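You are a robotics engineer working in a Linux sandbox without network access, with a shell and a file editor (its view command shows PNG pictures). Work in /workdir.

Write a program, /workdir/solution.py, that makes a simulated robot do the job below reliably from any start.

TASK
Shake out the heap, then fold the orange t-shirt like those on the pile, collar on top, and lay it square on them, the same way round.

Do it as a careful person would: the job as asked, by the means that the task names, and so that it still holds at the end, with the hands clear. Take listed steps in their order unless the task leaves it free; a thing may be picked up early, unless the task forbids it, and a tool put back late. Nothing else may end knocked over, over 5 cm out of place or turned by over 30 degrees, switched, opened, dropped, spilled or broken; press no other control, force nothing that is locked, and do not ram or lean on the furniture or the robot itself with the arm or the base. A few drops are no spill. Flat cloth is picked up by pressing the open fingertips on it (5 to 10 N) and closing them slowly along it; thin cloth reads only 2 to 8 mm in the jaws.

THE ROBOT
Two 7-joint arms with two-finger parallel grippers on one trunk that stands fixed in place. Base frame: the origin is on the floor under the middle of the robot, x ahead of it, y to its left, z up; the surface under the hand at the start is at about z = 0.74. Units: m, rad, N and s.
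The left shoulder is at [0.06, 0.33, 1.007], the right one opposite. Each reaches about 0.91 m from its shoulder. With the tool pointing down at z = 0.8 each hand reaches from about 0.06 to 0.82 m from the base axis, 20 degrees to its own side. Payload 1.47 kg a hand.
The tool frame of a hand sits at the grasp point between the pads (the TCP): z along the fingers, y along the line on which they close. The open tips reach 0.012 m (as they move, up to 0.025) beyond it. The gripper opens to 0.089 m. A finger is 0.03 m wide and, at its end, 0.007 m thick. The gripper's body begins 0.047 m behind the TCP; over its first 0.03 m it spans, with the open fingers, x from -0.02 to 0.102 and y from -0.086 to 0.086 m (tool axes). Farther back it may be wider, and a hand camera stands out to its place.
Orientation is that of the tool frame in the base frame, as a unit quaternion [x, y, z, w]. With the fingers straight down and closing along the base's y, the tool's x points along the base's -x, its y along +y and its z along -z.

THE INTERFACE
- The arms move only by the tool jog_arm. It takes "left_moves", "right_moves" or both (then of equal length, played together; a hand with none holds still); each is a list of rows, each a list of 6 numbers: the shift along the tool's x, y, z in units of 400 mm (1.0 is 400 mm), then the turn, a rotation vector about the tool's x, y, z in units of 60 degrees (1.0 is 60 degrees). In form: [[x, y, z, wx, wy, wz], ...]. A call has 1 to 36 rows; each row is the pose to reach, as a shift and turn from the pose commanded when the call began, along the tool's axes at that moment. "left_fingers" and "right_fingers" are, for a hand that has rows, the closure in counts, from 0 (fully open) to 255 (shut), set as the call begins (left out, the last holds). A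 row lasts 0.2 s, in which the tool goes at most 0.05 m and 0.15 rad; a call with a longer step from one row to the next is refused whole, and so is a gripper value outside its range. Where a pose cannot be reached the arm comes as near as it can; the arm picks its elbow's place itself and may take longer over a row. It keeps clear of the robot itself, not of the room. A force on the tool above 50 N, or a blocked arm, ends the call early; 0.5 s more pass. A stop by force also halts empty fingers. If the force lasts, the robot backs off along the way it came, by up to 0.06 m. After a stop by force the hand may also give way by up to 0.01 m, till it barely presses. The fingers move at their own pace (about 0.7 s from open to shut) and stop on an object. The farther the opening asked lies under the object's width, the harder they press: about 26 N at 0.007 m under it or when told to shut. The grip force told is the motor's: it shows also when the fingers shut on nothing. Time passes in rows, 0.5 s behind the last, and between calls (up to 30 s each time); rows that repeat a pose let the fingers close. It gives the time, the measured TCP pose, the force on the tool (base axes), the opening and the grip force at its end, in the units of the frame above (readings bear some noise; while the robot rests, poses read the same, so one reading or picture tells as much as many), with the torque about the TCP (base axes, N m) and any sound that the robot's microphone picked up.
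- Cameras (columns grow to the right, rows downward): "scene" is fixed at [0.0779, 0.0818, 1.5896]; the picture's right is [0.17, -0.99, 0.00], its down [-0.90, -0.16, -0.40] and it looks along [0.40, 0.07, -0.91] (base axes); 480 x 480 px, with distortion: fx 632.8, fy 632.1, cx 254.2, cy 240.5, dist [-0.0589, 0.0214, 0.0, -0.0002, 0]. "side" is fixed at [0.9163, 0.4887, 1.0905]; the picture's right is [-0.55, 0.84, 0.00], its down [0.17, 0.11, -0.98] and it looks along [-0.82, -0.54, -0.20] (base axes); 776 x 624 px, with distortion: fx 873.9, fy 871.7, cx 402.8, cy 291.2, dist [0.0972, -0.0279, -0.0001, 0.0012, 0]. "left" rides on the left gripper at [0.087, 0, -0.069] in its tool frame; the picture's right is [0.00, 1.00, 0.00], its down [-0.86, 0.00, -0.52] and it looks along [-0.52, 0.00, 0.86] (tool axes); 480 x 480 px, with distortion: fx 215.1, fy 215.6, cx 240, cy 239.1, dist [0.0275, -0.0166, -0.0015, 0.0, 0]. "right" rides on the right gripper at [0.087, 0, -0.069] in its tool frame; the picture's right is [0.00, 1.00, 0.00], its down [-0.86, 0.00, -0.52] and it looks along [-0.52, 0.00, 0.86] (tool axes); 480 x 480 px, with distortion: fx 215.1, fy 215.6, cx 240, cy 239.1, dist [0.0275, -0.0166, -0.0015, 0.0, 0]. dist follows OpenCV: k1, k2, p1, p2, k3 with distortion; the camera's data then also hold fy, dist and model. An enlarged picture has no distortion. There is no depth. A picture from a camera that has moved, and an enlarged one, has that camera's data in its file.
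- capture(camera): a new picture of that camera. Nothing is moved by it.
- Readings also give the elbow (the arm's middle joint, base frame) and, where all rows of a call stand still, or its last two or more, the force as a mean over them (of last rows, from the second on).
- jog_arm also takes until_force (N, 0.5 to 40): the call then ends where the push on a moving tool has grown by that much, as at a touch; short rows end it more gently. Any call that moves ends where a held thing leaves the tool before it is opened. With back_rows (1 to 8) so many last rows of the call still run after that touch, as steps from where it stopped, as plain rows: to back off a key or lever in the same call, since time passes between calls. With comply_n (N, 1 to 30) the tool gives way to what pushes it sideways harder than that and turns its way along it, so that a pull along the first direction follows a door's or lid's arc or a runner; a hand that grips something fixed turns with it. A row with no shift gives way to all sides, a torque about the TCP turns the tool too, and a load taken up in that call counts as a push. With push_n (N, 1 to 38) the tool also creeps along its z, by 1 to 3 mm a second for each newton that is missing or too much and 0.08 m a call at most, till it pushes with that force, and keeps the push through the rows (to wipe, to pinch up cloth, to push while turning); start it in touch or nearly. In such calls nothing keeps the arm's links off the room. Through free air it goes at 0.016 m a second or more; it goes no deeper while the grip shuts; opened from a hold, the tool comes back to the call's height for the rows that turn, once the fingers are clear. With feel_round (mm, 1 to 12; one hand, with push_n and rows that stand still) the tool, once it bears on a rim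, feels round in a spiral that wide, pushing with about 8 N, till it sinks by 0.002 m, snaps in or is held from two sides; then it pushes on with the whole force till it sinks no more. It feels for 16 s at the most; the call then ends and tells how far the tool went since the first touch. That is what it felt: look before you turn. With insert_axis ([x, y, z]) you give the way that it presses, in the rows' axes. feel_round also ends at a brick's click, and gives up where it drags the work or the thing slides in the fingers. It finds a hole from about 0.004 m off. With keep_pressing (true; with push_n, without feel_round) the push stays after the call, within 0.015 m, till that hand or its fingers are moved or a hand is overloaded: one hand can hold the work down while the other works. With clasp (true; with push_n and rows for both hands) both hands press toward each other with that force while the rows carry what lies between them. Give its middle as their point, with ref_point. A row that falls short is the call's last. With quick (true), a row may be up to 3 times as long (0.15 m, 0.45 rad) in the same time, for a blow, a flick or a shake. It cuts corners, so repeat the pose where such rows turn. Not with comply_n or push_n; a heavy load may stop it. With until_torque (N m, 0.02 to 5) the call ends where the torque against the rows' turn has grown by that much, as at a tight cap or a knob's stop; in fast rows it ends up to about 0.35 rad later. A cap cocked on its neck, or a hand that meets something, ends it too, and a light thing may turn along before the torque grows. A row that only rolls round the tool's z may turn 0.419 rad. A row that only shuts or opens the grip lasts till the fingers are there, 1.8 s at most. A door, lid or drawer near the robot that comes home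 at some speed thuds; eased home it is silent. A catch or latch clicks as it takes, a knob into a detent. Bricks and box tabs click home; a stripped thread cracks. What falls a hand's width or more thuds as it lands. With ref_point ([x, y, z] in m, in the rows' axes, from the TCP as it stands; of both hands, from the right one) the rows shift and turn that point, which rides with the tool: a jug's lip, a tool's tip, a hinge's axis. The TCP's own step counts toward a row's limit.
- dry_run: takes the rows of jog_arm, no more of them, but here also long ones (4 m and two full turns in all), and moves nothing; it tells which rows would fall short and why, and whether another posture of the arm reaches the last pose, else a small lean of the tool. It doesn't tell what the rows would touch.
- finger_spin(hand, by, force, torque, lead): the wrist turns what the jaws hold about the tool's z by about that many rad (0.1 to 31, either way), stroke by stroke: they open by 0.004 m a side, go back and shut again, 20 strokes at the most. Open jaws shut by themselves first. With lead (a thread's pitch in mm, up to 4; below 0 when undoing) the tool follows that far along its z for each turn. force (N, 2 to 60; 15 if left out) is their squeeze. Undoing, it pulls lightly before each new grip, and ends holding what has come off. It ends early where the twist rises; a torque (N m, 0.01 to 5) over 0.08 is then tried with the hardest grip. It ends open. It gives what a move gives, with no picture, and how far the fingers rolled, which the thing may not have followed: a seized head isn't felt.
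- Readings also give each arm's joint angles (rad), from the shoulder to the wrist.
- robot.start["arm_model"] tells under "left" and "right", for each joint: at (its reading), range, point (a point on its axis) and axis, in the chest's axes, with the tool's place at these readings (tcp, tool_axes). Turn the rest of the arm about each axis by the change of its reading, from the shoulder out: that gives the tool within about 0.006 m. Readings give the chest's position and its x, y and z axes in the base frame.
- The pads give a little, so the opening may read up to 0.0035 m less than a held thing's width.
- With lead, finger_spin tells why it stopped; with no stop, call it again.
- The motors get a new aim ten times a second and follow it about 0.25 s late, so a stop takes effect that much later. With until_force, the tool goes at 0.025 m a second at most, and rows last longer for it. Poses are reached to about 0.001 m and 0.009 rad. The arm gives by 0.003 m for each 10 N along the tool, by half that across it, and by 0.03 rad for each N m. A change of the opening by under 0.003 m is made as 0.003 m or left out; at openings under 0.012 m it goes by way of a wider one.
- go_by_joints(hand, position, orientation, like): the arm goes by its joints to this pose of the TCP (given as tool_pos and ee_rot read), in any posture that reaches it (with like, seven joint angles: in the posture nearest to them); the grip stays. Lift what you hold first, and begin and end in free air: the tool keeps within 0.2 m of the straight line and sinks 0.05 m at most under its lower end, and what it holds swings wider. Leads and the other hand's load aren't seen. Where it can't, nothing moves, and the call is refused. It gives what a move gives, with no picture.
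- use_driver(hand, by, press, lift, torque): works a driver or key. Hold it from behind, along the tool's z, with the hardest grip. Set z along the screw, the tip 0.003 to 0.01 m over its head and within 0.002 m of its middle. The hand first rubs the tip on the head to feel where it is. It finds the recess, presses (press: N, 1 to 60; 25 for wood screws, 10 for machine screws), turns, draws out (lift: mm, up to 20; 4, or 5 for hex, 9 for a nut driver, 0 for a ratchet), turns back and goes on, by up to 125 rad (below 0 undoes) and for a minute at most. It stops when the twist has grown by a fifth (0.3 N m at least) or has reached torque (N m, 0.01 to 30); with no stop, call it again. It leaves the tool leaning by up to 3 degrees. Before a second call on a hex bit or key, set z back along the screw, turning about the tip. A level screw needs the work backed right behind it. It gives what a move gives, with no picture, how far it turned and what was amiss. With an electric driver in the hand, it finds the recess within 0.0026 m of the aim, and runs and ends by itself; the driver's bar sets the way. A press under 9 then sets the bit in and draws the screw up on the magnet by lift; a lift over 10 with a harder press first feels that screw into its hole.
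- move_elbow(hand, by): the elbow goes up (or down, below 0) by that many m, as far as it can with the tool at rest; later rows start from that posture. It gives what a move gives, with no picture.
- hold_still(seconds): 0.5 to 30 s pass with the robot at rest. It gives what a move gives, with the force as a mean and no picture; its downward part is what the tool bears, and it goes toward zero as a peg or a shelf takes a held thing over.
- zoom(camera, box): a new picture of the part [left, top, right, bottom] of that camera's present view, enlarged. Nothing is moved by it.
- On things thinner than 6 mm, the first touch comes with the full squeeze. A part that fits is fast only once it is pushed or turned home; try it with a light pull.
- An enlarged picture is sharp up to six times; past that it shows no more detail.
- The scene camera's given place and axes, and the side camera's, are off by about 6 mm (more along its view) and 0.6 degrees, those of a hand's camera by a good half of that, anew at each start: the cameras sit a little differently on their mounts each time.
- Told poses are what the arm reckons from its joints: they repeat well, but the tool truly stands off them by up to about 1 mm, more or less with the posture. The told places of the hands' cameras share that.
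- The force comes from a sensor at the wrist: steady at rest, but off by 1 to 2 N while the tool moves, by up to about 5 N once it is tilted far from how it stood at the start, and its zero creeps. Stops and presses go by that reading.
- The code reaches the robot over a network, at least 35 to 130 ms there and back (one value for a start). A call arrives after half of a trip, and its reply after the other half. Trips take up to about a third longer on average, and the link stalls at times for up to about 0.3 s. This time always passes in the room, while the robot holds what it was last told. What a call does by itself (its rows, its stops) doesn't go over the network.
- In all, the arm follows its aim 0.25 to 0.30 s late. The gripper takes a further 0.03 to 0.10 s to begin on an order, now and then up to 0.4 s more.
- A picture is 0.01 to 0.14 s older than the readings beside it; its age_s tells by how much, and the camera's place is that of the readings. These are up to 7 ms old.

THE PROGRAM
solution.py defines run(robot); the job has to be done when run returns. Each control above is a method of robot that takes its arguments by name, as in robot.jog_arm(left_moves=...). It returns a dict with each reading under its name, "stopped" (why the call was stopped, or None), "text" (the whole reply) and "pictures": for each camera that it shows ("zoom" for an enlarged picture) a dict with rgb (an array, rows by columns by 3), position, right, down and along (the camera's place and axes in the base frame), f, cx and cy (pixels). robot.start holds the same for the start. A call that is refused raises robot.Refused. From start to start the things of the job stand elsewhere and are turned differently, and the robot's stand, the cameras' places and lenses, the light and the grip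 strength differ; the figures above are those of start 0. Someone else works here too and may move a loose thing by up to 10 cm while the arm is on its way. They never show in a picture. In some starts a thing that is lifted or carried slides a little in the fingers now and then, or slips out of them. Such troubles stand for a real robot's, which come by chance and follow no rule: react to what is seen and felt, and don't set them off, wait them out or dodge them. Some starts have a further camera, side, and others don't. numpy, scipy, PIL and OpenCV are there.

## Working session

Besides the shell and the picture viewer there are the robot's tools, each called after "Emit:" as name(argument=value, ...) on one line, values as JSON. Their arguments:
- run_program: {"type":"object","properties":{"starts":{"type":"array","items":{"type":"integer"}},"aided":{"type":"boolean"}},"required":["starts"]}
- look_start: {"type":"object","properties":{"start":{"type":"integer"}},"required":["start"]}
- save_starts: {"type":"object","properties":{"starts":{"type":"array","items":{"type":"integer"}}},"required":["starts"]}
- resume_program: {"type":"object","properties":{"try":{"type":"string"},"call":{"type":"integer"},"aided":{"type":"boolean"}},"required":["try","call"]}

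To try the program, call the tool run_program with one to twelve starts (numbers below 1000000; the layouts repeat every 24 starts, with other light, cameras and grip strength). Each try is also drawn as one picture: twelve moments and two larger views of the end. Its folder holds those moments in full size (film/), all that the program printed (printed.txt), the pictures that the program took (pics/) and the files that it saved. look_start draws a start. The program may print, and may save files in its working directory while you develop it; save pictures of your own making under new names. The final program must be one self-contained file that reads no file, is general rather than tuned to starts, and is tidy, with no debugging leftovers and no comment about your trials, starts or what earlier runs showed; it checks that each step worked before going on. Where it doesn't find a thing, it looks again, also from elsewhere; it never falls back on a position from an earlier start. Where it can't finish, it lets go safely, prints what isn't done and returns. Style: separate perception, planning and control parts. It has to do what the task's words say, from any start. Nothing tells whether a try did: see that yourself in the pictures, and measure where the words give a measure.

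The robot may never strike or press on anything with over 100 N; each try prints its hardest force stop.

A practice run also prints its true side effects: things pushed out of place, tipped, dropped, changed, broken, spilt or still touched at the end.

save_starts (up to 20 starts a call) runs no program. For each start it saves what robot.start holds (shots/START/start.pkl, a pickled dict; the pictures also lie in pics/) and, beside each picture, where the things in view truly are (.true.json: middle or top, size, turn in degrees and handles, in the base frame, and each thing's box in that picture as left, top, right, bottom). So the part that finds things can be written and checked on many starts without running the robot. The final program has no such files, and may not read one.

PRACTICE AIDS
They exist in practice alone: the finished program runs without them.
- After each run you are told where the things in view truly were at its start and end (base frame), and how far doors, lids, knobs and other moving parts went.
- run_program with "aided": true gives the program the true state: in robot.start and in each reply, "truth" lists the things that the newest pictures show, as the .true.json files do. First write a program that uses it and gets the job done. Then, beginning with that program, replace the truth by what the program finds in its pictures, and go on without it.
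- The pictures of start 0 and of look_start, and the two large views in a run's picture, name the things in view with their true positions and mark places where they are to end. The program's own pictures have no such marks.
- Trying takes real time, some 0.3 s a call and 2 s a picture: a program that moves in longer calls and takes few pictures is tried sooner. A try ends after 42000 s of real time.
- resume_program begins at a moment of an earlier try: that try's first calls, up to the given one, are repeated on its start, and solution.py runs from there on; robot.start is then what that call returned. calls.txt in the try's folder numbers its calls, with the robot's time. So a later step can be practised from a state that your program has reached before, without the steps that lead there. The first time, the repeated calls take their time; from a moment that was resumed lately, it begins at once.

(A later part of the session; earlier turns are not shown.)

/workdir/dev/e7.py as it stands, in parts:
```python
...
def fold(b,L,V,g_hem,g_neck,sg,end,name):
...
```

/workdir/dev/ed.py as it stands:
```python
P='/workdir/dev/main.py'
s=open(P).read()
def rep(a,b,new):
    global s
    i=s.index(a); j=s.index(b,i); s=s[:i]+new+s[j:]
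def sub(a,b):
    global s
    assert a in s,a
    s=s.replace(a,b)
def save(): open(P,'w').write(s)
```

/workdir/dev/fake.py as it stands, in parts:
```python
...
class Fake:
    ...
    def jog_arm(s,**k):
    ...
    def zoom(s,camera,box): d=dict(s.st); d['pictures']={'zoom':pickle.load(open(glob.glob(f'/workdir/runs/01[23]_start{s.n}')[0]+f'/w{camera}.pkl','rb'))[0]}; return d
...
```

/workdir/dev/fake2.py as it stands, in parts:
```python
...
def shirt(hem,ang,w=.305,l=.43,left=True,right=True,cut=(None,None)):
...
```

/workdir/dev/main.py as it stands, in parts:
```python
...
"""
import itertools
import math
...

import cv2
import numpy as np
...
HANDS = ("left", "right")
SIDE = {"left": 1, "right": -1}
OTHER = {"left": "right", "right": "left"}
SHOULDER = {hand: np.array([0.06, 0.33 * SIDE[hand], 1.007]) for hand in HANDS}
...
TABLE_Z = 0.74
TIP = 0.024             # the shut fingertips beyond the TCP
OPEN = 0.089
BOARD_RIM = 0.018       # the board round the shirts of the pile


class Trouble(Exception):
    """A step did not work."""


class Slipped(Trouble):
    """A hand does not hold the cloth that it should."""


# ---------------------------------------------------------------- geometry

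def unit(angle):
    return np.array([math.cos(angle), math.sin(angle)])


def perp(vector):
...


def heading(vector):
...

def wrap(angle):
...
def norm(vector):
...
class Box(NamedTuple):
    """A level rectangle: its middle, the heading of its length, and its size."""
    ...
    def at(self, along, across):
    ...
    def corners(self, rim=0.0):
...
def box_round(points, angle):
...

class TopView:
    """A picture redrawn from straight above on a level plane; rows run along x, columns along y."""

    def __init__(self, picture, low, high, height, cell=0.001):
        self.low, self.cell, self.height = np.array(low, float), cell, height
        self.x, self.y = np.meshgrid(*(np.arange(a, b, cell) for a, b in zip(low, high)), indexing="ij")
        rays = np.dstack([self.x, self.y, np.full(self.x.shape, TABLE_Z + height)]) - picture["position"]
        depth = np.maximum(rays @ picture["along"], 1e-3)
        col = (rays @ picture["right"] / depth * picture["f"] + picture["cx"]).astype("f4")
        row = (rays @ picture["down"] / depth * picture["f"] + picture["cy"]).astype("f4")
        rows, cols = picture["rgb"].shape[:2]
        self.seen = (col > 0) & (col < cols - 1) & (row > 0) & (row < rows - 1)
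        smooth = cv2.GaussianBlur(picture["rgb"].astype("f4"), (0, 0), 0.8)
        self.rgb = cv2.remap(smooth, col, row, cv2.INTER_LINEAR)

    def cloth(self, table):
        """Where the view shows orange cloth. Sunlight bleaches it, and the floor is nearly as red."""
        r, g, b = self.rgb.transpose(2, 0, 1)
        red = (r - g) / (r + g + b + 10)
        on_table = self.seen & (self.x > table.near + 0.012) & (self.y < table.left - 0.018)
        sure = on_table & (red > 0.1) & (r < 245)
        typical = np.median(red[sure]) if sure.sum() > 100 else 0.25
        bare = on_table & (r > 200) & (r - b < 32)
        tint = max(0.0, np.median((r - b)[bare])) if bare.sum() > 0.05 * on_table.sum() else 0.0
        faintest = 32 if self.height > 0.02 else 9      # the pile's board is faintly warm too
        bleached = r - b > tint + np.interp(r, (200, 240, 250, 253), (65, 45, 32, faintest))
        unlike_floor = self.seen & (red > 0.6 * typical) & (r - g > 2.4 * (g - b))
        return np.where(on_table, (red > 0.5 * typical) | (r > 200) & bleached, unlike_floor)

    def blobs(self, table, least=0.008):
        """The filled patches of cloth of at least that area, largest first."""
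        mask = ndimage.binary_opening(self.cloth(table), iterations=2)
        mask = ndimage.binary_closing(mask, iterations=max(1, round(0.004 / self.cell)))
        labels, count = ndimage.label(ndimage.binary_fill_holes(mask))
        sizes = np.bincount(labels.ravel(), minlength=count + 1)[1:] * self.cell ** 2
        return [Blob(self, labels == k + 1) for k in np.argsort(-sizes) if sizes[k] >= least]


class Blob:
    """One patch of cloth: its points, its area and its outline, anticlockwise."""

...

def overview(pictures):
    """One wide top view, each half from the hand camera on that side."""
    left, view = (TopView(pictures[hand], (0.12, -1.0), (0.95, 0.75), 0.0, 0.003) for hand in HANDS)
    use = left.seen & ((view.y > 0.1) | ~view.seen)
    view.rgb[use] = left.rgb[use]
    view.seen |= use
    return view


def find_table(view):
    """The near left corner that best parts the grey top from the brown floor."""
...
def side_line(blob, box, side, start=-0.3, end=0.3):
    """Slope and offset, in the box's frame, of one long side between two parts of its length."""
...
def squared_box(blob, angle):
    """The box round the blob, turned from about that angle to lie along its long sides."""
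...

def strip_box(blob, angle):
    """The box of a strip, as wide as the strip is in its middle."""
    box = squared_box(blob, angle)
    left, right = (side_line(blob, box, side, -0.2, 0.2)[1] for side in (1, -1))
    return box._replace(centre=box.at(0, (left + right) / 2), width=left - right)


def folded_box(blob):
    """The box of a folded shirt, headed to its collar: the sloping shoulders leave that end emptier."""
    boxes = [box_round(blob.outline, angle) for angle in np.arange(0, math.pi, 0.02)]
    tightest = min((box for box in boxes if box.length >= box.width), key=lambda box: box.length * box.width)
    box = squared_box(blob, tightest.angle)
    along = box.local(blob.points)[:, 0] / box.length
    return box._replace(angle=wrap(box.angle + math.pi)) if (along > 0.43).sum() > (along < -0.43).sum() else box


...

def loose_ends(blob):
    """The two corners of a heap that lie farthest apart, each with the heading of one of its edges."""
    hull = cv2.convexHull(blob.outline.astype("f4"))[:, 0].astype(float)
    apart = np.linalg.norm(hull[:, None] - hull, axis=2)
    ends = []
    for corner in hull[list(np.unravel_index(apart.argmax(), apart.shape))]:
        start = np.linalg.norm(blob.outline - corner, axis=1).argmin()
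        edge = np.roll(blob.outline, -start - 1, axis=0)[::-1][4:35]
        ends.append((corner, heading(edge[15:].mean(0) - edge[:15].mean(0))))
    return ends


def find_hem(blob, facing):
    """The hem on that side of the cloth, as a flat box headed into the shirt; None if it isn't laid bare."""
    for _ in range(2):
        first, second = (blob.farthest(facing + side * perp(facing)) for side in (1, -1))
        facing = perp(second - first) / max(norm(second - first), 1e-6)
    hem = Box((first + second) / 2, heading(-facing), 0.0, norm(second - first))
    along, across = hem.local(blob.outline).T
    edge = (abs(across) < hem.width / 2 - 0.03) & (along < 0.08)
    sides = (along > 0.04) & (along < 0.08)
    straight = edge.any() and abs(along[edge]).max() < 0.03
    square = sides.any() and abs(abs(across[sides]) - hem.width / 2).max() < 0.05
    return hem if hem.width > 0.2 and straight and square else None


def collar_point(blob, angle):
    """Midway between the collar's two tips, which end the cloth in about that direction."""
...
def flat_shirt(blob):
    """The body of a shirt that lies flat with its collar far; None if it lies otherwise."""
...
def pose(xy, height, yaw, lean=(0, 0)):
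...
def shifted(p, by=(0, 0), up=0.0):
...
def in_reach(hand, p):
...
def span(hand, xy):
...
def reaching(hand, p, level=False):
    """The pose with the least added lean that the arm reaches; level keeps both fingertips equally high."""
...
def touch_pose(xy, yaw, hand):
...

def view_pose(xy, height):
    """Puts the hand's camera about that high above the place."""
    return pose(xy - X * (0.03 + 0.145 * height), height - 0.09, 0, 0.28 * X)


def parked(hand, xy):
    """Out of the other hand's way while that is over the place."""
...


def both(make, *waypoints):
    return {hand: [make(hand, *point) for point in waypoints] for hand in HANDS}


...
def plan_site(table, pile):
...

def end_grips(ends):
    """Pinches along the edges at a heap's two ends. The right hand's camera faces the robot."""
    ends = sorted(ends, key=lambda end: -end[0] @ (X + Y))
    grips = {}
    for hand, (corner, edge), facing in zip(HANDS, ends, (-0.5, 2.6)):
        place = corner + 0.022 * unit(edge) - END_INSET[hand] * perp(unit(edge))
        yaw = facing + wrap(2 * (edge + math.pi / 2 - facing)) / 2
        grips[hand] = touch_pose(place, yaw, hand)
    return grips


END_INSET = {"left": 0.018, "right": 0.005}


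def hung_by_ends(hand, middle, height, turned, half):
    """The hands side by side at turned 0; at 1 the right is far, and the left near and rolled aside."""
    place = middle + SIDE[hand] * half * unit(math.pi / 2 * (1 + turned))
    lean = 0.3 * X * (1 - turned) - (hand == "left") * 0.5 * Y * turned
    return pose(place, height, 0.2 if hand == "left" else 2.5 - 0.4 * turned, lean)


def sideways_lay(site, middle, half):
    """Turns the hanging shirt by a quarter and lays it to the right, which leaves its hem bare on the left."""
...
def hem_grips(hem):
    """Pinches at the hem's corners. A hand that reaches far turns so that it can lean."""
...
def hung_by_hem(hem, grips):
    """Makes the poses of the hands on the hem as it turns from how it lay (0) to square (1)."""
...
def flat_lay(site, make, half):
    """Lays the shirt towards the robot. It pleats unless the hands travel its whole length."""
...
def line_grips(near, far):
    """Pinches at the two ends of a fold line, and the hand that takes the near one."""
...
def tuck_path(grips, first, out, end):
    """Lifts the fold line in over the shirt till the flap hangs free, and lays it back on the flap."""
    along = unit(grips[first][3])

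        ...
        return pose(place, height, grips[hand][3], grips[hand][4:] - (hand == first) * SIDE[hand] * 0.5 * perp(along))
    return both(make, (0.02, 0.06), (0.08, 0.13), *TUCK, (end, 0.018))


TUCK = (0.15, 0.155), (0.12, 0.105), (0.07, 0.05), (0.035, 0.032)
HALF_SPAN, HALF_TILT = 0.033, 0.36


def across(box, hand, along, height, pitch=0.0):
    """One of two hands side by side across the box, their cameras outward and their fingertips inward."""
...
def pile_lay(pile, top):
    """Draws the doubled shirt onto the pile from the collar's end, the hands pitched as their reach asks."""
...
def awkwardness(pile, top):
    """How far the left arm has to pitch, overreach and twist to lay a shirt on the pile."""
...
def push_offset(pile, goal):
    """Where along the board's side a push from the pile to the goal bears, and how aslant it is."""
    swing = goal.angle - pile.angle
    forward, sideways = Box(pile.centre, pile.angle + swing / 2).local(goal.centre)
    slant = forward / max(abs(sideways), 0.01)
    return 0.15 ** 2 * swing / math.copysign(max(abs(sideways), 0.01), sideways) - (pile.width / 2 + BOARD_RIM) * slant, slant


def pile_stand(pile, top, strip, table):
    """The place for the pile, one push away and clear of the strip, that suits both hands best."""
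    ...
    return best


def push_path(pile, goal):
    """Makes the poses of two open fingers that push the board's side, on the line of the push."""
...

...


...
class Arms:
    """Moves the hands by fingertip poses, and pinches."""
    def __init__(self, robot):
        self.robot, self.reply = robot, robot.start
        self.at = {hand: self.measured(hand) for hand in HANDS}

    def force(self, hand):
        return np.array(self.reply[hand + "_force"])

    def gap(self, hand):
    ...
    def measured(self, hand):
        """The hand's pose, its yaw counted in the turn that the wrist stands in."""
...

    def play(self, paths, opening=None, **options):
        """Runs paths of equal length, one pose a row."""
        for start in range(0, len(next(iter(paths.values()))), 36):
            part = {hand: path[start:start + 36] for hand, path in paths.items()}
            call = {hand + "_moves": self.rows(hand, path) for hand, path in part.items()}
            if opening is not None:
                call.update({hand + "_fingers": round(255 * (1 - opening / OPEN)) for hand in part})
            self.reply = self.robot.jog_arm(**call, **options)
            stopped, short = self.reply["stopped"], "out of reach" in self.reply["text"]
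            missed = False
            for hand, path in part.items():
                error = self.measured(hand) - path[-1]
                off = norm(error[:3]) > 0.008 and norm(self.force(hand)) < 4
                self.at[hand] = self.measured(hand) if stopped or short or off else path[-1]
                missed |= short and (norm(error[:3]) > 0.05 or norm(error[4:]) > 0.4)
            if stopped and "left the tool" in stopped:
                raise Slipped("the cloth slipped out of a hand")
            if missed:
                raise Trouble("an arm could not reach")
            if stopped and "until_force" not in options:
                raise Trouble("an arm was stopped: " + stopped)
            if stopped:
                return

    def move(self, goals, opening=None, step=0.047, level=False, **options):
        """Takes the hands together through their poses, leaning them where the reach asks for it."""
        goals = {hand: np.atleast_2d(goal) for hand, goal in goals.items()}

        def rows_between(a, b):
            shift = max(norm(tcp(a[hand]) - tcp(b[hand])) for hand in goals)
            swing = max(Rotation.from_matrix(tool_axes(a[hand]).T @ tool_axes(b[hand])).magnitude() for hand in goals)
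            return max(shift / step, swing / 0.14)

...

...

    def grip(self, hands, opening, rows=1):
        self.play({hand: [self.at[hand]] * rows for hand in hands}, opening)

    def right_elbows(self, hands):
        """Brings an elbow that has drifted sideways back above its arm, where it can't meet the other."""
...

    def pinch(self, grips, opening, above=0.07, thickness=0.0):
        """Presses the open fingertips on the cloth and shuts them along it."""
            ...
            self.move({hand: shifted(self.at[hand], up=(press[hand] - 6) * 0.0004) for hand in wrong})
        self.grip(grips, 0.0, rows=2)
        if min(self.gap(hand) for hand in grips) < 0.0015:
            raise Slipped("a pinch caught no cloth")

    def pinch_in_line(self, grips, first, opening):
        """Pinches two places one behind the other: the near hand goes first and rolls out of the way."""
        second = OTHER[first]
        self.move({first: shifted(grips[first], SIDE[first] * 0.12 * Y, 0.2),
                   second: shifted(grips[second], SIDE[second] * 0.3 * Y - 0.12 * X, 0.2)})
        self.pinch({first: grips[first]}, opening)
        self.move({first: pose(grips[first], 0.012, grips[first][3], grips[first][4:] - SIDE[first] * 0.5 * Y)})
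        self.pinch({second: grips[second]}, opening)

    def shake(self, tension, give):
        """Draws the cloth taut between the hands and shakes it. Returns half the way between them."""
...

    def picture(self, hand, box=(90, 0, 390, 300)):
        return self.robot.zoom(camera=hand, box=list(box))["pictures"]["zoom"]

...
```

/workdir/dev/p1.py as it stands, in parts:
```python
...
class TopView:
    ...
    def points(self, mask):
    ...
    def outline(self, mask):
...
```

View /workdir/view/m.png

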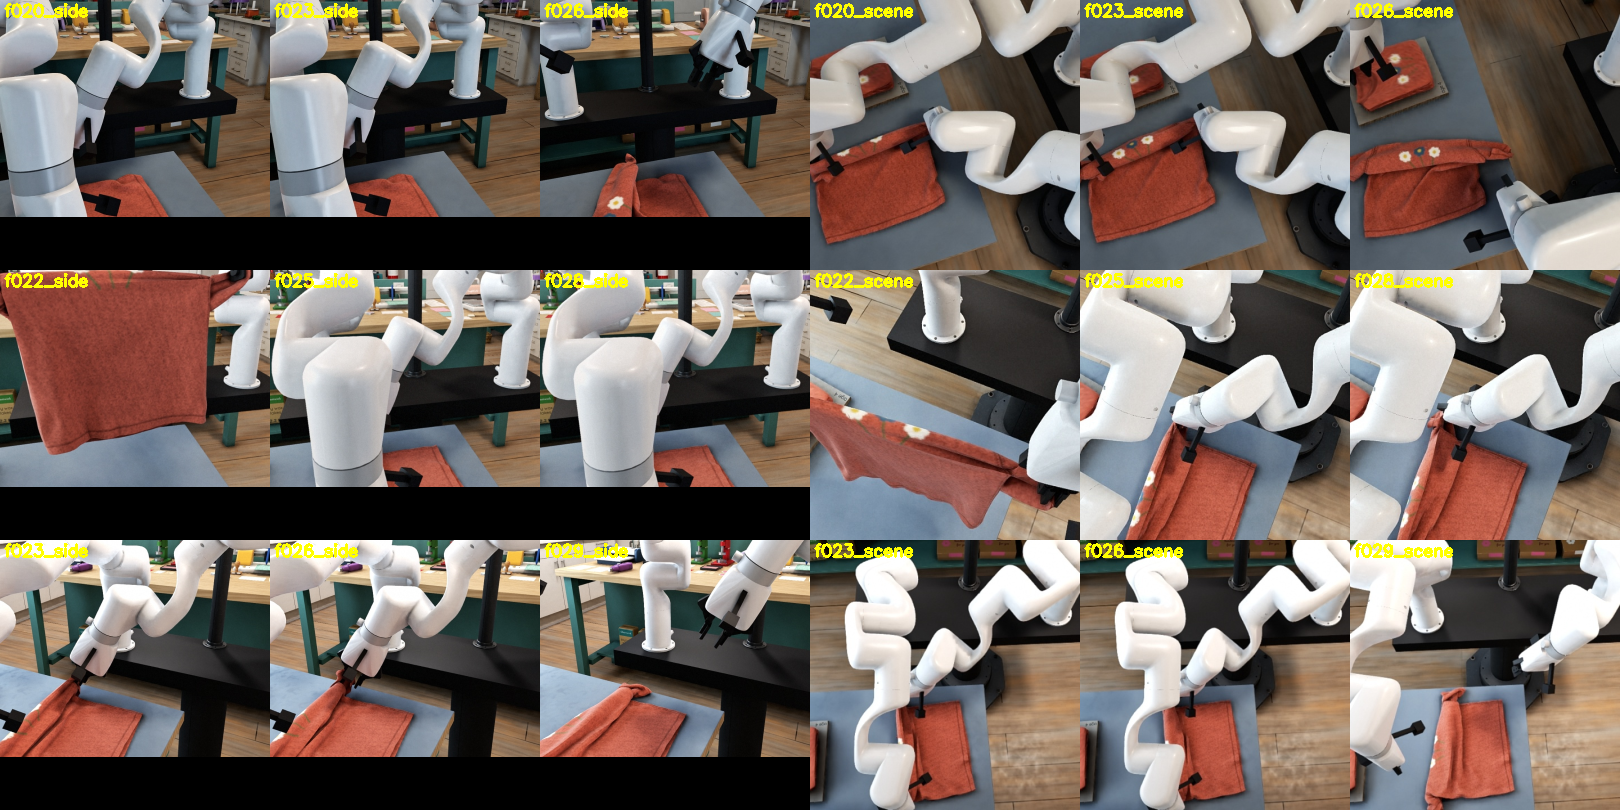

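```bash
cd /workdir && cp dev/main.py dev/main_020.py && cat > /tmp/e.py <<'E'
import sys; sys.path.insert(0,'/workdir/dev')
from ed import *
import ed
rep('import itertools','import cv2','''import enum
import itertools
import math
from contextlib import suppress
from typing import NamedTuple

''')
rep('TIP = 0.024','# ---------------------------------------------------------------- geometry','''TIP = 0.024             # the shut fingertips beyond the TCP
OPEN = 0.089
BOARD_RIM = 0.018       # the board round the shirts of the pile
VIEW_HEIGHT = 0.48
NARROWER = 0.015        # the strip against the pile: the side folds ease out when it is doubled
HALF_SPAN = 0.033       # each hand from the strip's middle line, where it holds the side folded under
HALF_TILT = 0.36        # keeps the two wrists apart there
HALF_OPEN = 0.052
FIRST_DRAG = 0.03
MOST_STEPS = 20


class Trouble(Exception):
    """A step did not work."""


''')
rep('class TopView:','def overview(','''class TopView:
    """A picture redrawn from straight above on a level plane; rows run along x, columns along y."""

    def __init__(self, picture, low, high, height, cell=0.001):
        self.eye, self.low, self.cell, self.height = picture["position"], np.array(low, float), cell, height
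        self.x, self.y = np.meshgrid(*(np.arange(a, b, cell) for a, b in zip(low, high)), indexing="ij")
        rays = np.dstack([self.x, self.y, np.full(self.x.shape, TABLE_Z + height)]) - self.eye
        depth = np.maximum(rays @ picture["along"], 1e-3)
        col = (rays @ picture["right"] / depth * picture["f"] + picture["cx"]).astype("f4")
        row = (rays @ picture["down"] / depth * picture["f"] + picture["cy"]).astype("f4")
        rows, cols = picture["rgb"].shape[:2]
        self.seen = (col > 0) & (col < cols - 1) & (row > 0) & (row < rows - 1)
        self.hidden = np.zeros_like(self.seen)
        smooth = cv2.GaussianBlur(picture["rgb"].astype("f4"), (0, 0), 0.8)
        self.rgb = cv2.remap(smooth, col, row, cv2.INTER_LINEAR)

    def hide(self, outline, height, rim):
        """Leaves out a thing that stands on the table with that outline and height."""
        top = self.eye[:2] + (outline - self.eye[:2]) / (1 - height / (self.eye[2] - TABLE_Z))
        cells = ((np.vstack([outline, top]) - self.low) / self.cell).round().astype("i4")
        covered = cv2.fillConvexPoly(np.zeros(self.seen.shape, "u1"), cv2.convexHull(cells[:, [1, 0]].copy()), 1)
        if covered.any():
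            self.hidden |= ndimage.distance_transform_edt(covered == 0) * self.cell < rim

    def redness(self):
        return (self.rgb[..., 0] - self.rgb[..., 1]) / (self.rgb.sum(2) + 10)

    def on(self, table):
        return self.seen & (self.x > table.near + 0.012) & (self.y < table.left - 0.018)

    def orange_area(self, table):
        """How much of the table is plainly covered by cloth, but for what is left out."""
        return (self.on(table) & ~self.hidden & (self.redness() > 0.14) & (self.rgb[..., 0] > 70)).sum() * self.cell ** 2

    def cloth(self, table):
        """Where the view shows orange cloth. Sunlight bleaches it, and the floor is nearly as red."""
        r, g, b = self.rgb.transpose(2, 0, 1)
        red, on_table = self.redness(), self.on(table)
        sure = on_table & (red > 0.1) & (r < 245)
        typical = np.median(red[sure]) if sure.sum() > 100 else 0.25
        bare = on_table & (r > 200) & (r - b < 32)
        tint = max(0.0, np.median((r - b)[bare])) if bare.sum() > 0.05 * on_table.sum() else 0.0
        faintest = 32 if self.height > 0.02 else 9      # the pile's board is faintly warm too
        bleached = r - b > tint + np.interp(r, (200, 240, 250, 253), (65, 45, 32, faintest))
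        unlike_floor = self.seen & (red > 0.6 * typical) & (r - g > 2.4 * (g - b))
        return np.where(on_table, (red > 0.5 * typical) | (r > 200) & bleached, unlike_floor) & ~self.hidden

    def blobs(self, table, least=0.008):
        """The filled patches of cloth of at least that area, largest first."""
        cloth = ndimage.binary_opening(self.cloth(table), iterations=2)
        cloth = ndimage.binary_closing(cloth, iterations=max(1, round(0.004 / self.cell)))
        labels, count = ndimage.label(ndimage.binary_fill_holes(cloth))
        sizes = np.bincount(labels.ravel(), minlength=count + 1)[1:] * self.cell ** 2
        return [Blob(self, labels == k + 1, cloth) for k in np.argsort(-sizes) if sizes[k] >= least]


class Blob:
    """One patch of cloth: its points, its area, the area of its print and its outline, anticlockwise."""

    def __init__(self, view, mask, plain):
        self.points = np.column_stack([view.x[mask], view.y[mask]])
        self.centre = self.points.mean(0)
        self.area = len(self.points) * view.cell ** 2
        self.printed = (mask & ~plain).sum() * view.cell ** 2
        contours = cv2.findContours(mask.astype("u1"), cv2.RETR_EXTERNAL, cv2.CHAIN_APPROX_NONE)[0]
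        self.outline = view.low + max(contours, key=len)[:, 0, ::-1] * view.cell

    def farthest(self, direction):
        return self.outline[(self.outline @ direction).argmax()]


def top_view(picture, place, height=0.005, cell=0.001):
    return TopView(picture, place - 0.35, place + 0.35, height, cell)


def camera_error(straight, sideways):
    """How far a camera misplaces things at yaw 0, from one place seen so and a quarter turn clockwise."""
    difference = straight - sideways
    return (difference - perp(difference)) / 2


''')
rep('def strip_box(','def folded_box(','''def folded_side(blob, side, angle):
    """The flat box along one side that is folded under, level with the cloth; None if it is untidy."""
    box = box_round(blob.outline, angle)
    box = box_round(blob.outline, angle + side_line(blob, box, side, -0.4, 0.35)[0])
    offset = side_line(blob, box, side, -0.4, 0.35)[1]
    tidy = box.width / 2 - side * offset < 0.035 and abs(box.angle) < 0.35
    return box._replace(centre=box.at(0, offset), width=0.0) if tidy else None


def first_fold(blob, width):
    """The left side, if it is folded under to suit a strip of that width."""
    edge = folded_side(blob, 1, 0.0)
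    return edge if edge and abs(edge.local(collar_point(blob, edge.angle))[1] + width / 2) < 0.024 else None


def folded_strip(blob, width):
    """The shirt with both sides folded under, if it is about that wide and has its collar in the middle."""
    box = squared_box(blob, 0.0)
    left, right = (side_line(blob, box, side, -0.2, 0.2)[1] for side in (1, -1))
    strip = box._replace(centre=box.at(0, (left + right) / 2), width=left - right)
    tidy = all(folded_side(blob, side, strip.angle) for side in (1, -1))
    centred = abs(strip.local(collar_point(blob, strip.angle))[1]) < 0.024
    return strip if tidy and centred and abs(strip.width - width) < 0.022 else None


def lies_neatly(blob, pile):
    """Whether the shirt on the pile keeps to the pile's edges and has its collar in the middle."""
    local, size = pile.local(blob.outline), np.array([pile.length, pile.width])
    flush = (abs(local).max(0) < size / 2 + 0.03).all() and (np.ptp(local, axis=0) < size + 0.035).all()
    return flush and abs(pile.local(collar_point(blob, pile.angle))[1]) < 0.03


''')
rep('def loose_ends(','def find_hem(','''def corner_at(blob, place):
    """The outline's point at that place, and the heading of the edge that leaves it clockwise."""
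    start = np.linalg.norm(blob.outline - place, axis=1).argmin()
    edge = np.roll(blob.outline, -start - 1, axis=0)[::-1][4:35]
    return blob.outline[start], heading(edge[15:].mean(0) - edge[:15].mean(0))


def loose_ends(blob, table, held):
    """The two corners on the table that lie farthest apart, other than the two that were last held."""
    line = blob.outline[::3]
    chord = np.linalg.norm(np.roll(line, 8, axis=0) - np.roll(line, -8, axis=0), axis=1)
    fresh = np.ones(len(line), bool)
    for place in held:
        fresh &= (np.linalg.norm(line - place, axis=1) > 0.1) & (chord < 0.043)
    on_table = (line[:, 0] > table.near + 0.01) & (line[:, 1] < table.left - 0.01)
    apart = np.linalg.norm(line[:, None] - line, axis=2) * (on_table[:, None] & on_table)
    apart *= np.where(fresh[:, None] | fresh, 1.0, 0.1)
    return [corner_at(blob, line[k]) for k in np.unravel_index(apart.argmax(), apart.shape)]


def cuffs(blob, body):
    return [corner_at(blob, blob.farthest(unit(body.angle + side * 1.3))) for side in (1, -1)]


''')
sub("blob.farthest(facing + side * perp(facing))","blob.farthest(facing + 0.6 * side * perp(facing))")
sub("sides = (along > 0.04) & (along < 0.08)","sides = (along > 0.03) & (along < 0.055)")
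sub("hem.width > 0.2 and straight","0.25 < hem.width < 0.36 and straight")
rep('def view_pose(','def parked(','''def view_pose(xy, height, yaw=0.0):
    """Puts the hand's camera about that high above the place."""
    return pose(xy - unit(yaw) * (0.03 + 0.145 * height), height - 0.09, yaw, 0.28 * unit(yaw))


''')
sub('''def both(make''','''def ready_poses(grips, first):
    """Above and beside the grips. A hand that has to wait for the first one keeps well away."""
    return {hand: shifted(p, SIDE[hand] * 0.3 * Y - 0.12 * X if first == OTHER[hand] else SIDE[hand] * 0.09 * Y, 0.2)
            for hand, p in grips.items()}


def both(make''')
rep('def end_grips(','def hung_by_ends(','''def end_grips(ends):
    """Pinches along the edges at two corners. The right hand's camera faces the robot."""
    ends = sorted(ends, key=lambda end: -end[0] @ (0.4 * X + Y))
    grips = {}
    for hand, (corner, edge), facing, inset in zip(HANDS, ends, (-0.5, 2.6), (0.018, 0.005)):
        place = corner + 0.022 * unit(edge) - inset * perp(unit(edge))
        grips[hand] = touch_pose(place, facing + wrap(2 * (edge + math.pi / 2 - facing)) / 2, hand)
    return grips


def too_far(hand, grip):
    """A hand whose camera faces the robot can't pinch leaning."""
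    return not in_reach(hand, grip) or math.cos(grip[3]) < 0 and norm(grip[4:]) > 0.2


def lone_grip(place):
    """The nearer hand and its pinch at the place."""
    hand = min(HANDS, key=lambda hand: span(hand, place))
    return hand, touch_pose(place, heading(place - SHOULDER[hand][:2]), hand)


''')
sub('''(0.02, 0.06), (0.08, 0.13), *TUCK, (end, 0.018))


TUCK = (0.15, 0.155), (0.12, 0.105), (0.07, 0.05), (0.035, 0.032)
HALF_SPAN, HALF_TILT = 0.033, 0.36
''','''(0.02, 0.06), (0.08, 0.13), (0.15, 0.155), (0.12, 0.105), (0.07, 0.05), (0.035, 0.032), (end, 0.018))


def tuck_release(hand, grip, first, out, end):
    """The pose in which a hand lets go of the fold, and its way out over the fold's edge."""
    lean = 0.45 if hand == first or out @ Y * SIDE[hand] > 0 else 0.0
    p = pose(grip[:2] - out * (end - 0.002), 0.008 + 0.012 * lean, grip[3], grip[4:] - out * lean)
    away = shifted(grip, SIDE[hand] * 0.05 * Y, 0.1) if hand == first else shifted(grip, SIDE[hand] * 0.38 * Y - 0.12 * X, 0.2)
    return p, [shifted(p, 0.035 * out, 0.008), shifted(p, 0.035 * out, 0.05), away]
''')
rep('def pile_stand(','def push_path(','''def pile_aside(pile, table):
    """A place for the pile that leaves room for the shirt in front of the robot: its own, if that does."""
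    excess = pile.corners(BOARD_RIM)[:, 1].max() - min(table.left - 0.37, -0.19)
    return pile._replace(centre=pile.centre - (excess + 0.04) * Y) if excess > 0 else pile


def pile_stand(pile, home, top, strip, table):
    """The place for the pile, clear of the strip and one push from here and from home, that suits both hands best."""
    best, least = pile, awkwardness(pile, top)
    limit = strip.corners()[:, 1].min() - 0.015
    for distance, way, swing in itertools.product(np.arange(0.05, 0.4, 0.015), np.arange(-0.6, 0.81, 0.1),
                                                  np.arange(-0.3, 0.31, 0.075)):
        goal = pile._replace(centre=pile.centre + distance * perp(unit(way)), angle=pile.angle + swing)
        offset, slant = push_offset(pile, goal)
        slant = max(abs(slant), abs(push_offset(goal, home)[1]))
        board = goal.corners(BOARD_RIM)
        if abs(offset) < 0.07 and slant < 0.4 and board[:, 1].max() < limit and board[:, 0].min() > table.near:
            cost = awkwardness(goal, top) + 0.02 + 0.3 * distance + 0.15 * abs(swing) + 0.1 * slant
            if cost < least:
                best, least = goal, cost
    return best


''')
sub('''    swing = goal.angle - pile.angle
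    side = math.copysign(1, pile.local(goal.centre)[1])
''','''    forward, sideways = pile.local(goal.centre)
    swing = np.clip(goal.angle - pile.angle, -4 * abs(sideways), 4 * abs(sideways))
    goal = Box(pile.at(np.clip(forward, -0.6 * abs(sideways), 0.6 * abs(sideways)), sideways), pile.angle + swing)
    side = math.copysign(1, sideways)
''')
sub('''        self.at = {hand: self.measured(hand) for hand in HANDS}
''','''        self.at = {hand: self.measured(hand) for hand in HANDS}
        self.holding = set()
        self.trail = []         # the calls since the cloth was last left alone
        self.camera_error = np.zeros(2)
''')
rep('    def play(self','    def move(self','''    def play(self, paths, opening=None, **options):
        """Runs paths of equal length, one pose a row."""
        for start in range(0, len(next(iter(paths.values()))), 36):
            part = {hand: path[start:start + 36] for hand, path in paths.items()}
            call = {hand + "_moves": self.rows(hand, path) for hand, path in part.items()}
            if opening is not None:
                call.update({hand + "_fingers": round(255 * (1 - opening / OPEN)) for hand in part})
            self.reply = self.robot.jog_arm(**call, **options)
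            stopped, missed = self.reply["stopped"], self.take_stock(part, opening == 0)
            if any(self.gap(hand) < 0.0013 for hand in self.holding) or stopped and "left the tool" in stopped:
                raise Trouble("a hand has no cloth in it")
            if missed:
                raise Trouble("an arm could not reach")
            if stopped and "until_force" not in options:
                raise Trouble("an arm was stopped: " + stopped)
            if stopped:
                return

    def take_stock(self, paths, pinched):
        """Notes where a call has left the hands. Returns whether one fell far short."""
        stopped, short = self.reply["stopped"], "out of reach" in self.reply["text"]
        paths = {hand: np.array([self.at[hand], *path]) for hand, path in paths.items()}
        errors = {hand: self.measured(hand) - path for hand, path in paths.items()}
        done = sum(np.linalg.norm(error[:, :3], axis=1) for error in errors.values()).argmin() + 1 if stopped else None
        self.trail.append(({hand: path[:done] for hand, path in paths.items()}, pinched))
        for hand, path in paths.items():
            off = norm(errors[hand][-1, :3]) > 0.008 and norm(self.force(hand)) < 4
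            self.at[hand] = self.measured(hand) if stopped or short or off else path[-1]
        return short and any(norm(error[-1, :3]) > 0.05 or norm(error[-1, 4:]) > 0.4 for error in errors.values())

''')
rep('    def grip(self','    def right_elbows(','''    def release(self, hands, opening):
        self.holding -= set(hands)
        self.play({hand: [self.at[hand]] for hand in hands}, opening)
        self.trail = []

    def back_out(self):
        """Retraces the trail, so that the cloth is laid back and let go where it was pinched."""
        self.holding = set()
        for paths, pinched in self.trail[::-1]:
            with suppress(Trouble, self.robot.Refused):
                self.move({hand: path[::-1] for hand, path in paths.items()}, 0.05 if pinched else None)
        with suppress(Trouble, self.robot.Refused):
            self.release(HANDS, 0.05)

''')
sub('''        self.grip(grips, 0.0, rows=2)
        if min(self.gap(hand) for hand in grips) < 0.0015:
            raise Slipped("a pinch caught no cloth")
''','''        self.holding |= set(grips)
        self.play({hand: [self.at[hand]] * 2 for hand in grips}, 0.0)
''')
sub('''        second = OTHER[first]
        self.move({first: shifted(grips[first], SIDE[first] * 0.12 * Y, 0.2),
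                   second: shifted(grips[second], SIDE[second] * 0.3 * Y - 0.12 * X, 0.2)})
''','')
sub("self.pinch({second: grips[second]}, opening)","self.pinch({OTHER[first]: grips[OTHER[first]]}, opening)")
i=ed.s.index('    def picture(self')
ed.s=ed.s[:i]+'''    def feel_height(self, place):
        """How high above the table the right hand's fingertips meet something at the place."""
        above = reaching("right", pose(place, 0.13, heading(place - SHOULDER["right"][:2])), level=True)
        self.move({"left": parked("left", place), "right": above}, 0.04)
        self.move({"right": shifted(above, up=-0.125)}, level=True, until_force=4)
        return self.at["right"][2] - TABLE_Z

    def picture(self, hand, box=(0, 0, 480, 480)):
        return self.robot.zoom(camera=hand, box=list(box))["pictures"]["zoom"]

    def look_from(self, goals):
        """Lifts the hands clear of the cloth and takes them to their poses."""
        self.move({hand: [shifted(self.at[hand], up=max(0.0, TABLE_Z + 0.13 - self.at[hand][2])), goal]
                   for hand, goal in goals.items()})
        self.right_elbows(HANDS)
        self.trail = []

    def look(self, place, yaw=0.0):
        """A picture from above the place, with the other hand out of the way."""
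        hand = "left" if place[1] > 0.22 else "right"
        self.look_from({hand: view_pose(place, VIEW_HEIGHT, yaw), OTHER[hand]: parked(OTHER[hand], place)})
        picture = self.picture(hand, (90, 0, 390, 300))
        return {**picture, "position": picture["position"] - np.append(self.camera_error, 0) * (hand == "right")}


# ---------------------------------------------------------------- the job

class Stage(enum.IntEnum):
    """What the last step should have made of the shirt."""
    HEAP = 0
    HEM_LEFT = 1
    FLAT = 2
    ONE_SIDE = 3
    STRIP = 4
    UNTIDY = 5
    LAID = 6


LEFT_TO_DO = {
    Stage.HEAP: "the shirt is not shaken out, folded or laid on the pile",
    Stage.HEM_LEFT: "the shirt is not spread flat, folded or laid on the pile",
    Stage.FLAT: "the shirt is not folded or laid on the pile",
    Stage.ONE_SIDE: "the shirt is only partly folded, and not on the pile",
    Stage.STRIP: "the shirt is only partly folded, and not on the pile",
    Stage.UNTIDY: "the shirt lies on the pile, but not neatly",
}


class Job:
    """Looks at the shirt before each step, and goes back to shaking it out where a step has not worked."""

    def __init__(self, robot):
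        self.arms = Arms(robot)
        self.stage = Stage.HEAP
        self.table = self.site = None
        self.pile = self.top = self.print_area = None
        self.home = None            # where the pile stood, once it has been pushed
        self.place = self.shirt = None      # where the shirt should be, and how it was last seen
        self.held = []              # where the corners that it was last shaken by were put down
        self.hem_shakes = 0

    # looking

    def scan(self):
        """Finds the table, and returns the middles of the shirt and the pile, looking from several places."""
        for x, left, right in ((0.53, 0.25, -0.33), (0.66, 0.1, -0.5), (0.45, 0.45, -0.1)):
            self.arms.look_from({hand: view_pose(np.array([x, y]), 0.54) for hand, y in zip(HANDS, (left, right))})
            view = overview({hand: self.arms.picture(hand) for hand in HANDS})
            self.table = self.table or find_table(view)
            blobs = view.blobs(self.table)[:2]
            if len(blobs) == 2:
                likeness = squareness if self.pile is None else lambda blob: -norm(blob.centre - self.pile.centre)
                return [blob.centre for blob in sorted(blobs, key=likeness)]
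        raise Trouble("the shirt and the pile are not both to be seen")

    def cloth_on_pile(self, place, height, yaw=0.0):
        """The cloth at the place, seen at that height above the table; looks again if it lies elsewhere."""
        for _ in range(3):
            blobs = top_view(self.arms.look(place, yaw), place, height).blobs(self.table)
            blob = min(blobs, key=lambda blob: norm(blob.centre - place), default=None)
            if blob and norm(blob.centre - place) < 0.06:
                return blob
            place = blob.centre if blob and norm(blob.centre - place) < 0.16 else self.scan()[1]
        raise Trouble("the pile is not to be seen")

    def survey(self):
        """Finds the shirt and measures the pile. Two views of the pile tell the camera's error."""
        self.arms.release(HANDS, OPEN)
        self.place, place = self.scan()
        self.top = self.arms.feel_height(place)
        if self.top < 0.02:
            raise Trouble("the pile is not where it was seen")
        turned, blob = (self.cloth_on_pile(place, self.top - 0.008, yaw) for yaw in (-math.pi / 2, 0.0))
        error = camera_error(blob.centre, turned.centre)
        self.arms.camera_error = error * (norm(error) < 0.015)
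        pile = folded_box(blob)
        self.pile, self.print_area = pile._replace(centre=pile.centre - self.arms.camera_error), blob.printed

    def see_pile(self, expected):
        height = self.top + (0.015 if self.stage > Stage.STRIP else -0.008)
        seen = squared_box(self.cloth_on_pile(expected.centre, height), expected.angle)
        self.pile = self.pile._replace(centre=seen.centre, angle=seen.angle)

    def see_shirt(self):
        for _ in range(3):
            view = top_view(self.arms.look(self.place), self.place)
            view.hide(self.pile.corners(), self.top, 0.012)
            blobs = view.blobs(self.table)
            if blobs and norm(blobs[0].centre - self.place) < 0.09:
                self.shirt = blobs[0]
                return self.shirt
            self.place = blobs[0].centre if blobs else self.scan()[0]
        raise Trouble("the shirt is not to be seen")

    def check_unmoved(self):
        """Makes sure, from where the hands are, that no cloth lies where there was none."""
        view = top_view(self.arms.picture("right"), self.shirt.centre, cell=0.002)
        view.hide(self.shirt.outline, 0.06 if self.stage < Stage.FLAT else 0.025, 0.018)
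        view.hide(self.pile.corners(), self.top, 0.02)
        if view.orange_area(self.table) > 0.001:
            self.arms.back_out()
            self.see_pile(self.pile)
            raise Trouble("something has been moved")

    # the pile

    def slide_pile(self, goal):
        """Pushes the board sideways to the goal."""
        for pushes in range(3):
            if abs(self.pile.local(goal.centre)[1]) < (0.025 if pushes else 0.015):
                break
            self.home = self.home or self.pile
            make = push_path(self.pile, goal)
            self.arms.move({"right": [make(0, 0.02, 0.2), make(0, 0.02)]}, OPEN, level=True)
            self.arms.move({"right": [make(part) for part in np.linspace(0, 1, 5)]}, step=0.025, level=True)
            self.arms.move({"right": [make(1, 0.02), make(1, 0.02, 0.14)]}, level=True)
            self.see_pile(goal)

    def make_room(self):
        """Sets the pile aside if it is in the way, and plans where to work."""
        if pile_aside(self.pile, self.table) is not self.pile:
            self.see_pile(self.pile)
            self.slide_pile(pile_aside(self.home or self.pile, self.table))
        self.site = plan_site(self.table, self.pile)

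    def pile_is_home(self):
        return self.home is None or norm(self.pile.centre - self.home.centre) < 0.045 and \\
            abs(self.pile.angle - self.home.angle) < 0.45

    def put_pile_back(self):
        if self.home:
            self.slide_pile(self.home)

    # the shirt

    def take(self, grips, opening, first=None, **options):
        self.arms.move(ready_poses(grips, first))
        self.check_unmoved()
        if first:
            self.arms.pinch_in_line(grips, first, opening)
        else:
            self.arms.pinch(grips, opening, **options)

    def carry(self, place, goal, height, level=0.0):
        """Draws the shirt by one place on it to the goal, carried at that height."""
        arms = self.arms
        hand, grip = lone_grip(place)
        arms.move({hand: shifted(grip, up=0.2), OTHER[hand]: parked(OTHER[hand], goal)})
        arms.pinch({hand: grip}, 0.04, thickness=level)
        over = goal - SIDE[hand] * 0.7 * height * Y * -1
        arms.move({hand: [shifted(grip, up=height), pose(over, height, grip[3]), pose(goal, 0.015, grip[3])]})
        arms.release([hand], 0.05)
        self.place = goal + (place - goal) * 0.1 / max(norm(place - goal), 0.1) * (level == 0)

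    def shake_by_ends(self, ends):
        arms, site = self.arms, self.site
        grips = end_grips(ends)
        middle = np.array([site.sideways[0] - 0.04, site.flat[1]])
        for hand, grip in grips.items():
            if too_far(hand, grip):
                return self.carry(grip[:2], middle + 0.1 * (grip[:2] - middle) / norm(grip[:2] - middle), 0.02)
        apart = grips["left"][:2] - grips["right"][:2]
        self.take(grips, 0.04, "right" if apart[1] < 0.01 and apart[0] > 0.25 else None, above=0.13)
        half = max(0.12, norm(apart) / 2 - 0.015)
        arms.move({hand: [shifted(arms.at[hand], up=0.08), hung_by_ends(hand, middle, 0.40, 0, half)] for hand in HANDS})
        arms.move(sideways_lay(site, middle, arms.shake(4, max(0.01, 0.24 - half))))
        arms.release(HANDS, 0.06)
        self.stage, self.place = Stage.HEM_LEFT, site.sideways - 0.13 * Y
        self.held, self.hem_shakes = [arms.at[hand][:2] for hand in HANDS], 0
        arms.move({"left": [shifted(arms.at["left"], 0.03 * Y, 0.07), shifted(arms.at["left"], 0.25 * Y, 0.17)],
                   "right": [shifted(arms.at["right"], up=0.07), shifted(arms.at["right"], -0.1 * (X + Y), 0.2)]})

    def shake_by_hem(self, hem):
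        arms = self.arms
        grips = hem_grips(hem)
        self.take(grips, 0.032, "right" if hem.angle < -0.8 else None)
        make, half = hung_by_hem(hem, grips), hem.width / 2 - 0.024
        start, middle = hem.at(0.12, 0), np.array([0.5, self.site.flat[1]])
        arms.move(both(make, *((start + (middle - start) * k, 0.18 + 0.3 * k, k, half) for k in np.linspace(0, 1, 5))))
        arms.move(flat_lay(self.site, make, arms.shake(1.5, 0.03)))
        arms.release(HANDS, 0.042)
        self.stage, self.place = Stage.FLAT, self.site.flat + 0.2 * X
        self.held, self.hem_shakes = [arms.at[hand][:2] for hand in HANDS], self.hem_shakes + 1

    def fold_under(self, line, side, end):
        """Folds one side under along the line; the fold ends that far inside of where the line was."""
        arms = self.arms
        out = side * perp(unit(line.angle))
        grips, first = line_grips(line.at(0.032 - line.length / 2, 0), line.at(line.length / 2 - 0.063, 0))
        self.take(grips, 0.04, first)
        arms.move(tuck_path(grips, first, out, end))
        self.stage = Stage.ONE_SIDE if side > 0 else Stage.STRIP
        self.place = line.centre - out * (end + 0.09)
        for hand in (OTHER[first], first):
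            lowered, away = tuck_release(hand, grips[hand], first, out, end)
            arms.move({hand: lowered})
            arms.release([hand], 0.02)
            arms.move({hand: away})

    def fold_left(self, body, width):
        """The fold is drawn out to smooth it, and as far as the pile needs the room."""
        drag = max(self.site.strip - body.centre[1] - 0.028, min(FIRST_DRAG, self.table.left - body.centre[1] - 0.13))
        self.fold_under(body._replace(centre=body.at(0, width / 2 - 0.0085)), 1, -drag)

    def fold_right(self, edge, width):
        """No drag here, as that would undo the first fold."""
        self.fold_under(edge._replace(centre=edge.at(0, 0.005 - width)), -1, 0.008)

    def lay_on_pile(self, strip):
        arms = self.arms
        self.see_pile(self.pile)
        self.slide_pile(pile_stand(self.pile, self.home or self.pile, self.top, strip, self.table))
        self.take({hand: reaching(hand, across(strip, hand, -0.006, 0.0), level=True) for hand in HANDS},
                  HALF_OPEN, thickness=0.002)
        path = pile_lay(self.pile, self.top)
        arms.move({hand: [shifted(arms.at[hand], up=0.3), path[hand][0]] for hand in HANDS})
        arms.move(path)
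        arms.release(HANDS, 0.025)
        self.stage = Stage.UNTIDY
        back = -0.035 * unit(self.pile.angle)
        arms.move({hand: [shifted(arms.at[hand], back, 0.015), shifted(arms.at[hand], back + SIDE[hand] * 0.03 * Y, 0.1)]
                   for hand in HANDS})
        if lies_neatly(self.cloth_on_pile(self.pile.centre, self.top + 0.015), self.pile):
            self.stage = Stage.LAID

    def take_off_pile(self):
        """Takes an untidy shirt back to the table by a shoulder."""
        self.make_room()
        self.carry(self.pile.at(self.pile.length / 2 - 0.03, self.pile.width / 2 - 0.03),
                   self.site.flat + 0.15 * X - 0.1 * Y, 0.42, self.top + 0.003)
        self.stage, self.held = Stage.HEAP, []

    def step(self):
        """Does the next thing that the shirt, as it is seen to lie, calls for."""
        if self.pile is None:
            self.survey()
        if self.stage == Stage.UNTIDY:
            return self.take_off_pile()
        if self.stage == Stage.HEAP:
            self.make_room()
        blob, width = self.see_shirt(), self.pile.width - NARROWER
        strip = self.stage == Stage.STRIP and folded_strip(blob, width)
        if strip:
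            return self.lay_on_pile(strip)
        edge = self.stage == Stage.ONE_SIDE and first_fold(blob, width)
        if edge:
            return self.fold_right(edge, width)
        self.make_room()
        body = self.stage >= Stage.FLAT and flat_shirt(blob)
        if body and blob.printed < 0.25 * self.print_area:
            return self.shake_by_ends(cuffs(blob, body))
        if body and norm(body.at(-body.length / 2, 0) - self.site.flat) < 0.08:
            return self.fold_left(body, width)
        hem = self.stage > Stage.HEAP and self.hem_shakes < 2 and find_hem(blob, Y if self.stage == Stage.HEM_LEFT else -X)
        if hem:
            return self.shake_by_hem(hem)
        return self.shake_by_ends(loose_ends(blob, self.table, self.held))

    def tried(self, action):
        """Runs the action; if it goes wrong, lets go safely."""
        try:
            action()
            return True
        except (Trouble, self.arms.robot.Refused) as why:
            print("A step did not work:", why)
            self.arms.back_out()
            return False

    def do(self):
        """Returns what is not done."""
        for steps_left in range(MOST_STEPS, 0, -1):
            if self.stage == Stage.LAID or self.stage == Stage.UNTIDY and steps_left < 10:
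                break
            self.tried(self.step)
        if not self.tried(self.put_pile_back):
            self.tried(lambda: (self.see_pile(self.pile), self.put_pile_back()))
        undone = [LEFT_TO_DO[self.stage]] if self.stage in LEFT_TO_DO else []
        return undone + ["the pile is not back in its place"] * (not self.pile_is_home())


def run(robot):
    undone = Job(robot).do()
    print("Not done: " + "; ".join(undone) if undone else "The shirt lies folded on the pile.")
'''
sub("over = goal - SIDE[hand] * 0.7 * height * Y * -1","over = goal - SIDE[hand] * 0.6 * height * Y")
save()
E
python3 /tmp/e.py && python3 -m py_compile dev/main.py && wc -l dev/main.py && cat dev/fake.py; grep -n "Slipped\|\.grip(" dev/main.py
```

```text
1054 dev/main.py
"""kinematic stand-in for the robot: catches python errors and over-long rows"""
import sys,pickle,json,glob,numpy as np,math,os
from scipy.spatial.transform import Rotation as Rot
class Refused(Exception): pass
class Fake:
    Refused=Refused
    def __init__(s,n):
        s.n=n
        s.start=pickle.load(open(f'/workdir/shots/{n}/start.pkl','rb')); s.st=dict(s.start); s.st['text']=''
        T={}
        for f in glob.glob(f'/workdir/shots/{n}/pics/*.true.json'):
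            for x in json.load(open(f))['things']: T[(x['name'],x['centre'][2])]=x
        sys.path.insert(0,'/workdir/dev'); from lay import LAY; l=LAY[n%24]
        if not any(k[0]=='pile board' for k in T): T['b']=dict(name='pile board',centre=[*l['pile'],.746],yaw=math.degrees(l['pyaw'])-90)
        s.start['truth']=s.st['truth']=list(T.values())
    def jog_arm(s,**k):
        n=0
        for h in ('left','right'):
            if h+'_moves' not in k: continue
            r=np.array(k[h+'_moves']); n=len(r); assert 1<=n<=36
            q=3 if k.get('quick') else 1
            d=np.linalg.norm(np.diff(np.vstack([np.zeros(3),r[:,:3]*.4]),axis=0),axis=1); assert d.max()<=.05*q,d
            Rs=Rot.from_rotvec(np.vstack([np.zeros(3),r[:,3:]*math.pi/3])); a=(Rs[:-1].inv()*Rs[1:]).magnitude(); assert a.max()<=max(.15*q,.419 if d.max()<1e-6 else 0),a
            R=Rot.from_quat(s.st[h+'_ee_rot']); s.st[h+'_tool_pos']=(np.array(s.st[h+'_tool_pos'])+R.apply(r[-1,:3]*.4)).tolist(); s.st[h+'_ee_rot']=(R*Rs[-1]).as_quat().tolist()
            if h+'_fingers' in k: s.st[h+'_finger_gap']=max(.003,.089*(1-k[h+'_fingers']/255))
            s.st[h+'_force']=[0,0,6 if s.st[h+'_tool_pos'][2]<.775 else 0]
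        s.st['t']+=n*.2+.6
        return dict(s.st)
    def go_by_joints(s,hand,position,orientation,like=None):
        s.st[hand+'_tool_pos']=position; s.st[hand+'_ee_rot']=orientation; return dict(s.st)
    def capture(s,camera): return dict(s.st,pictures=s.start['pictures'])
    def zoom(s,camera,box): d=dict(s.st); d['pictures']={'zoom':pickle.load(open(glob.glob(f'/workdir/runs/01[23]_start{s.n}')[0]+f'/w{camera}.pkl','rb'))[0]}; return d
    def __getattr__(s,n): return lambda **k: dict(s.st)
if __name__=='__main__':
    os.makedirs('/tmp/f',exist_ok=True); os.chdir('/tmp/f'); sys.path.insert(0,'/workdir'); import solution
    for n in sys.argv[1:]:
        open('log.txt','w'); f=Fake(int(n)); solution.run(f); print(n,'ok',round(f.st['t']),*[l.strip() for l in open('log.txt') if l.startswith(('push','travel','TROUBLE'))])
```

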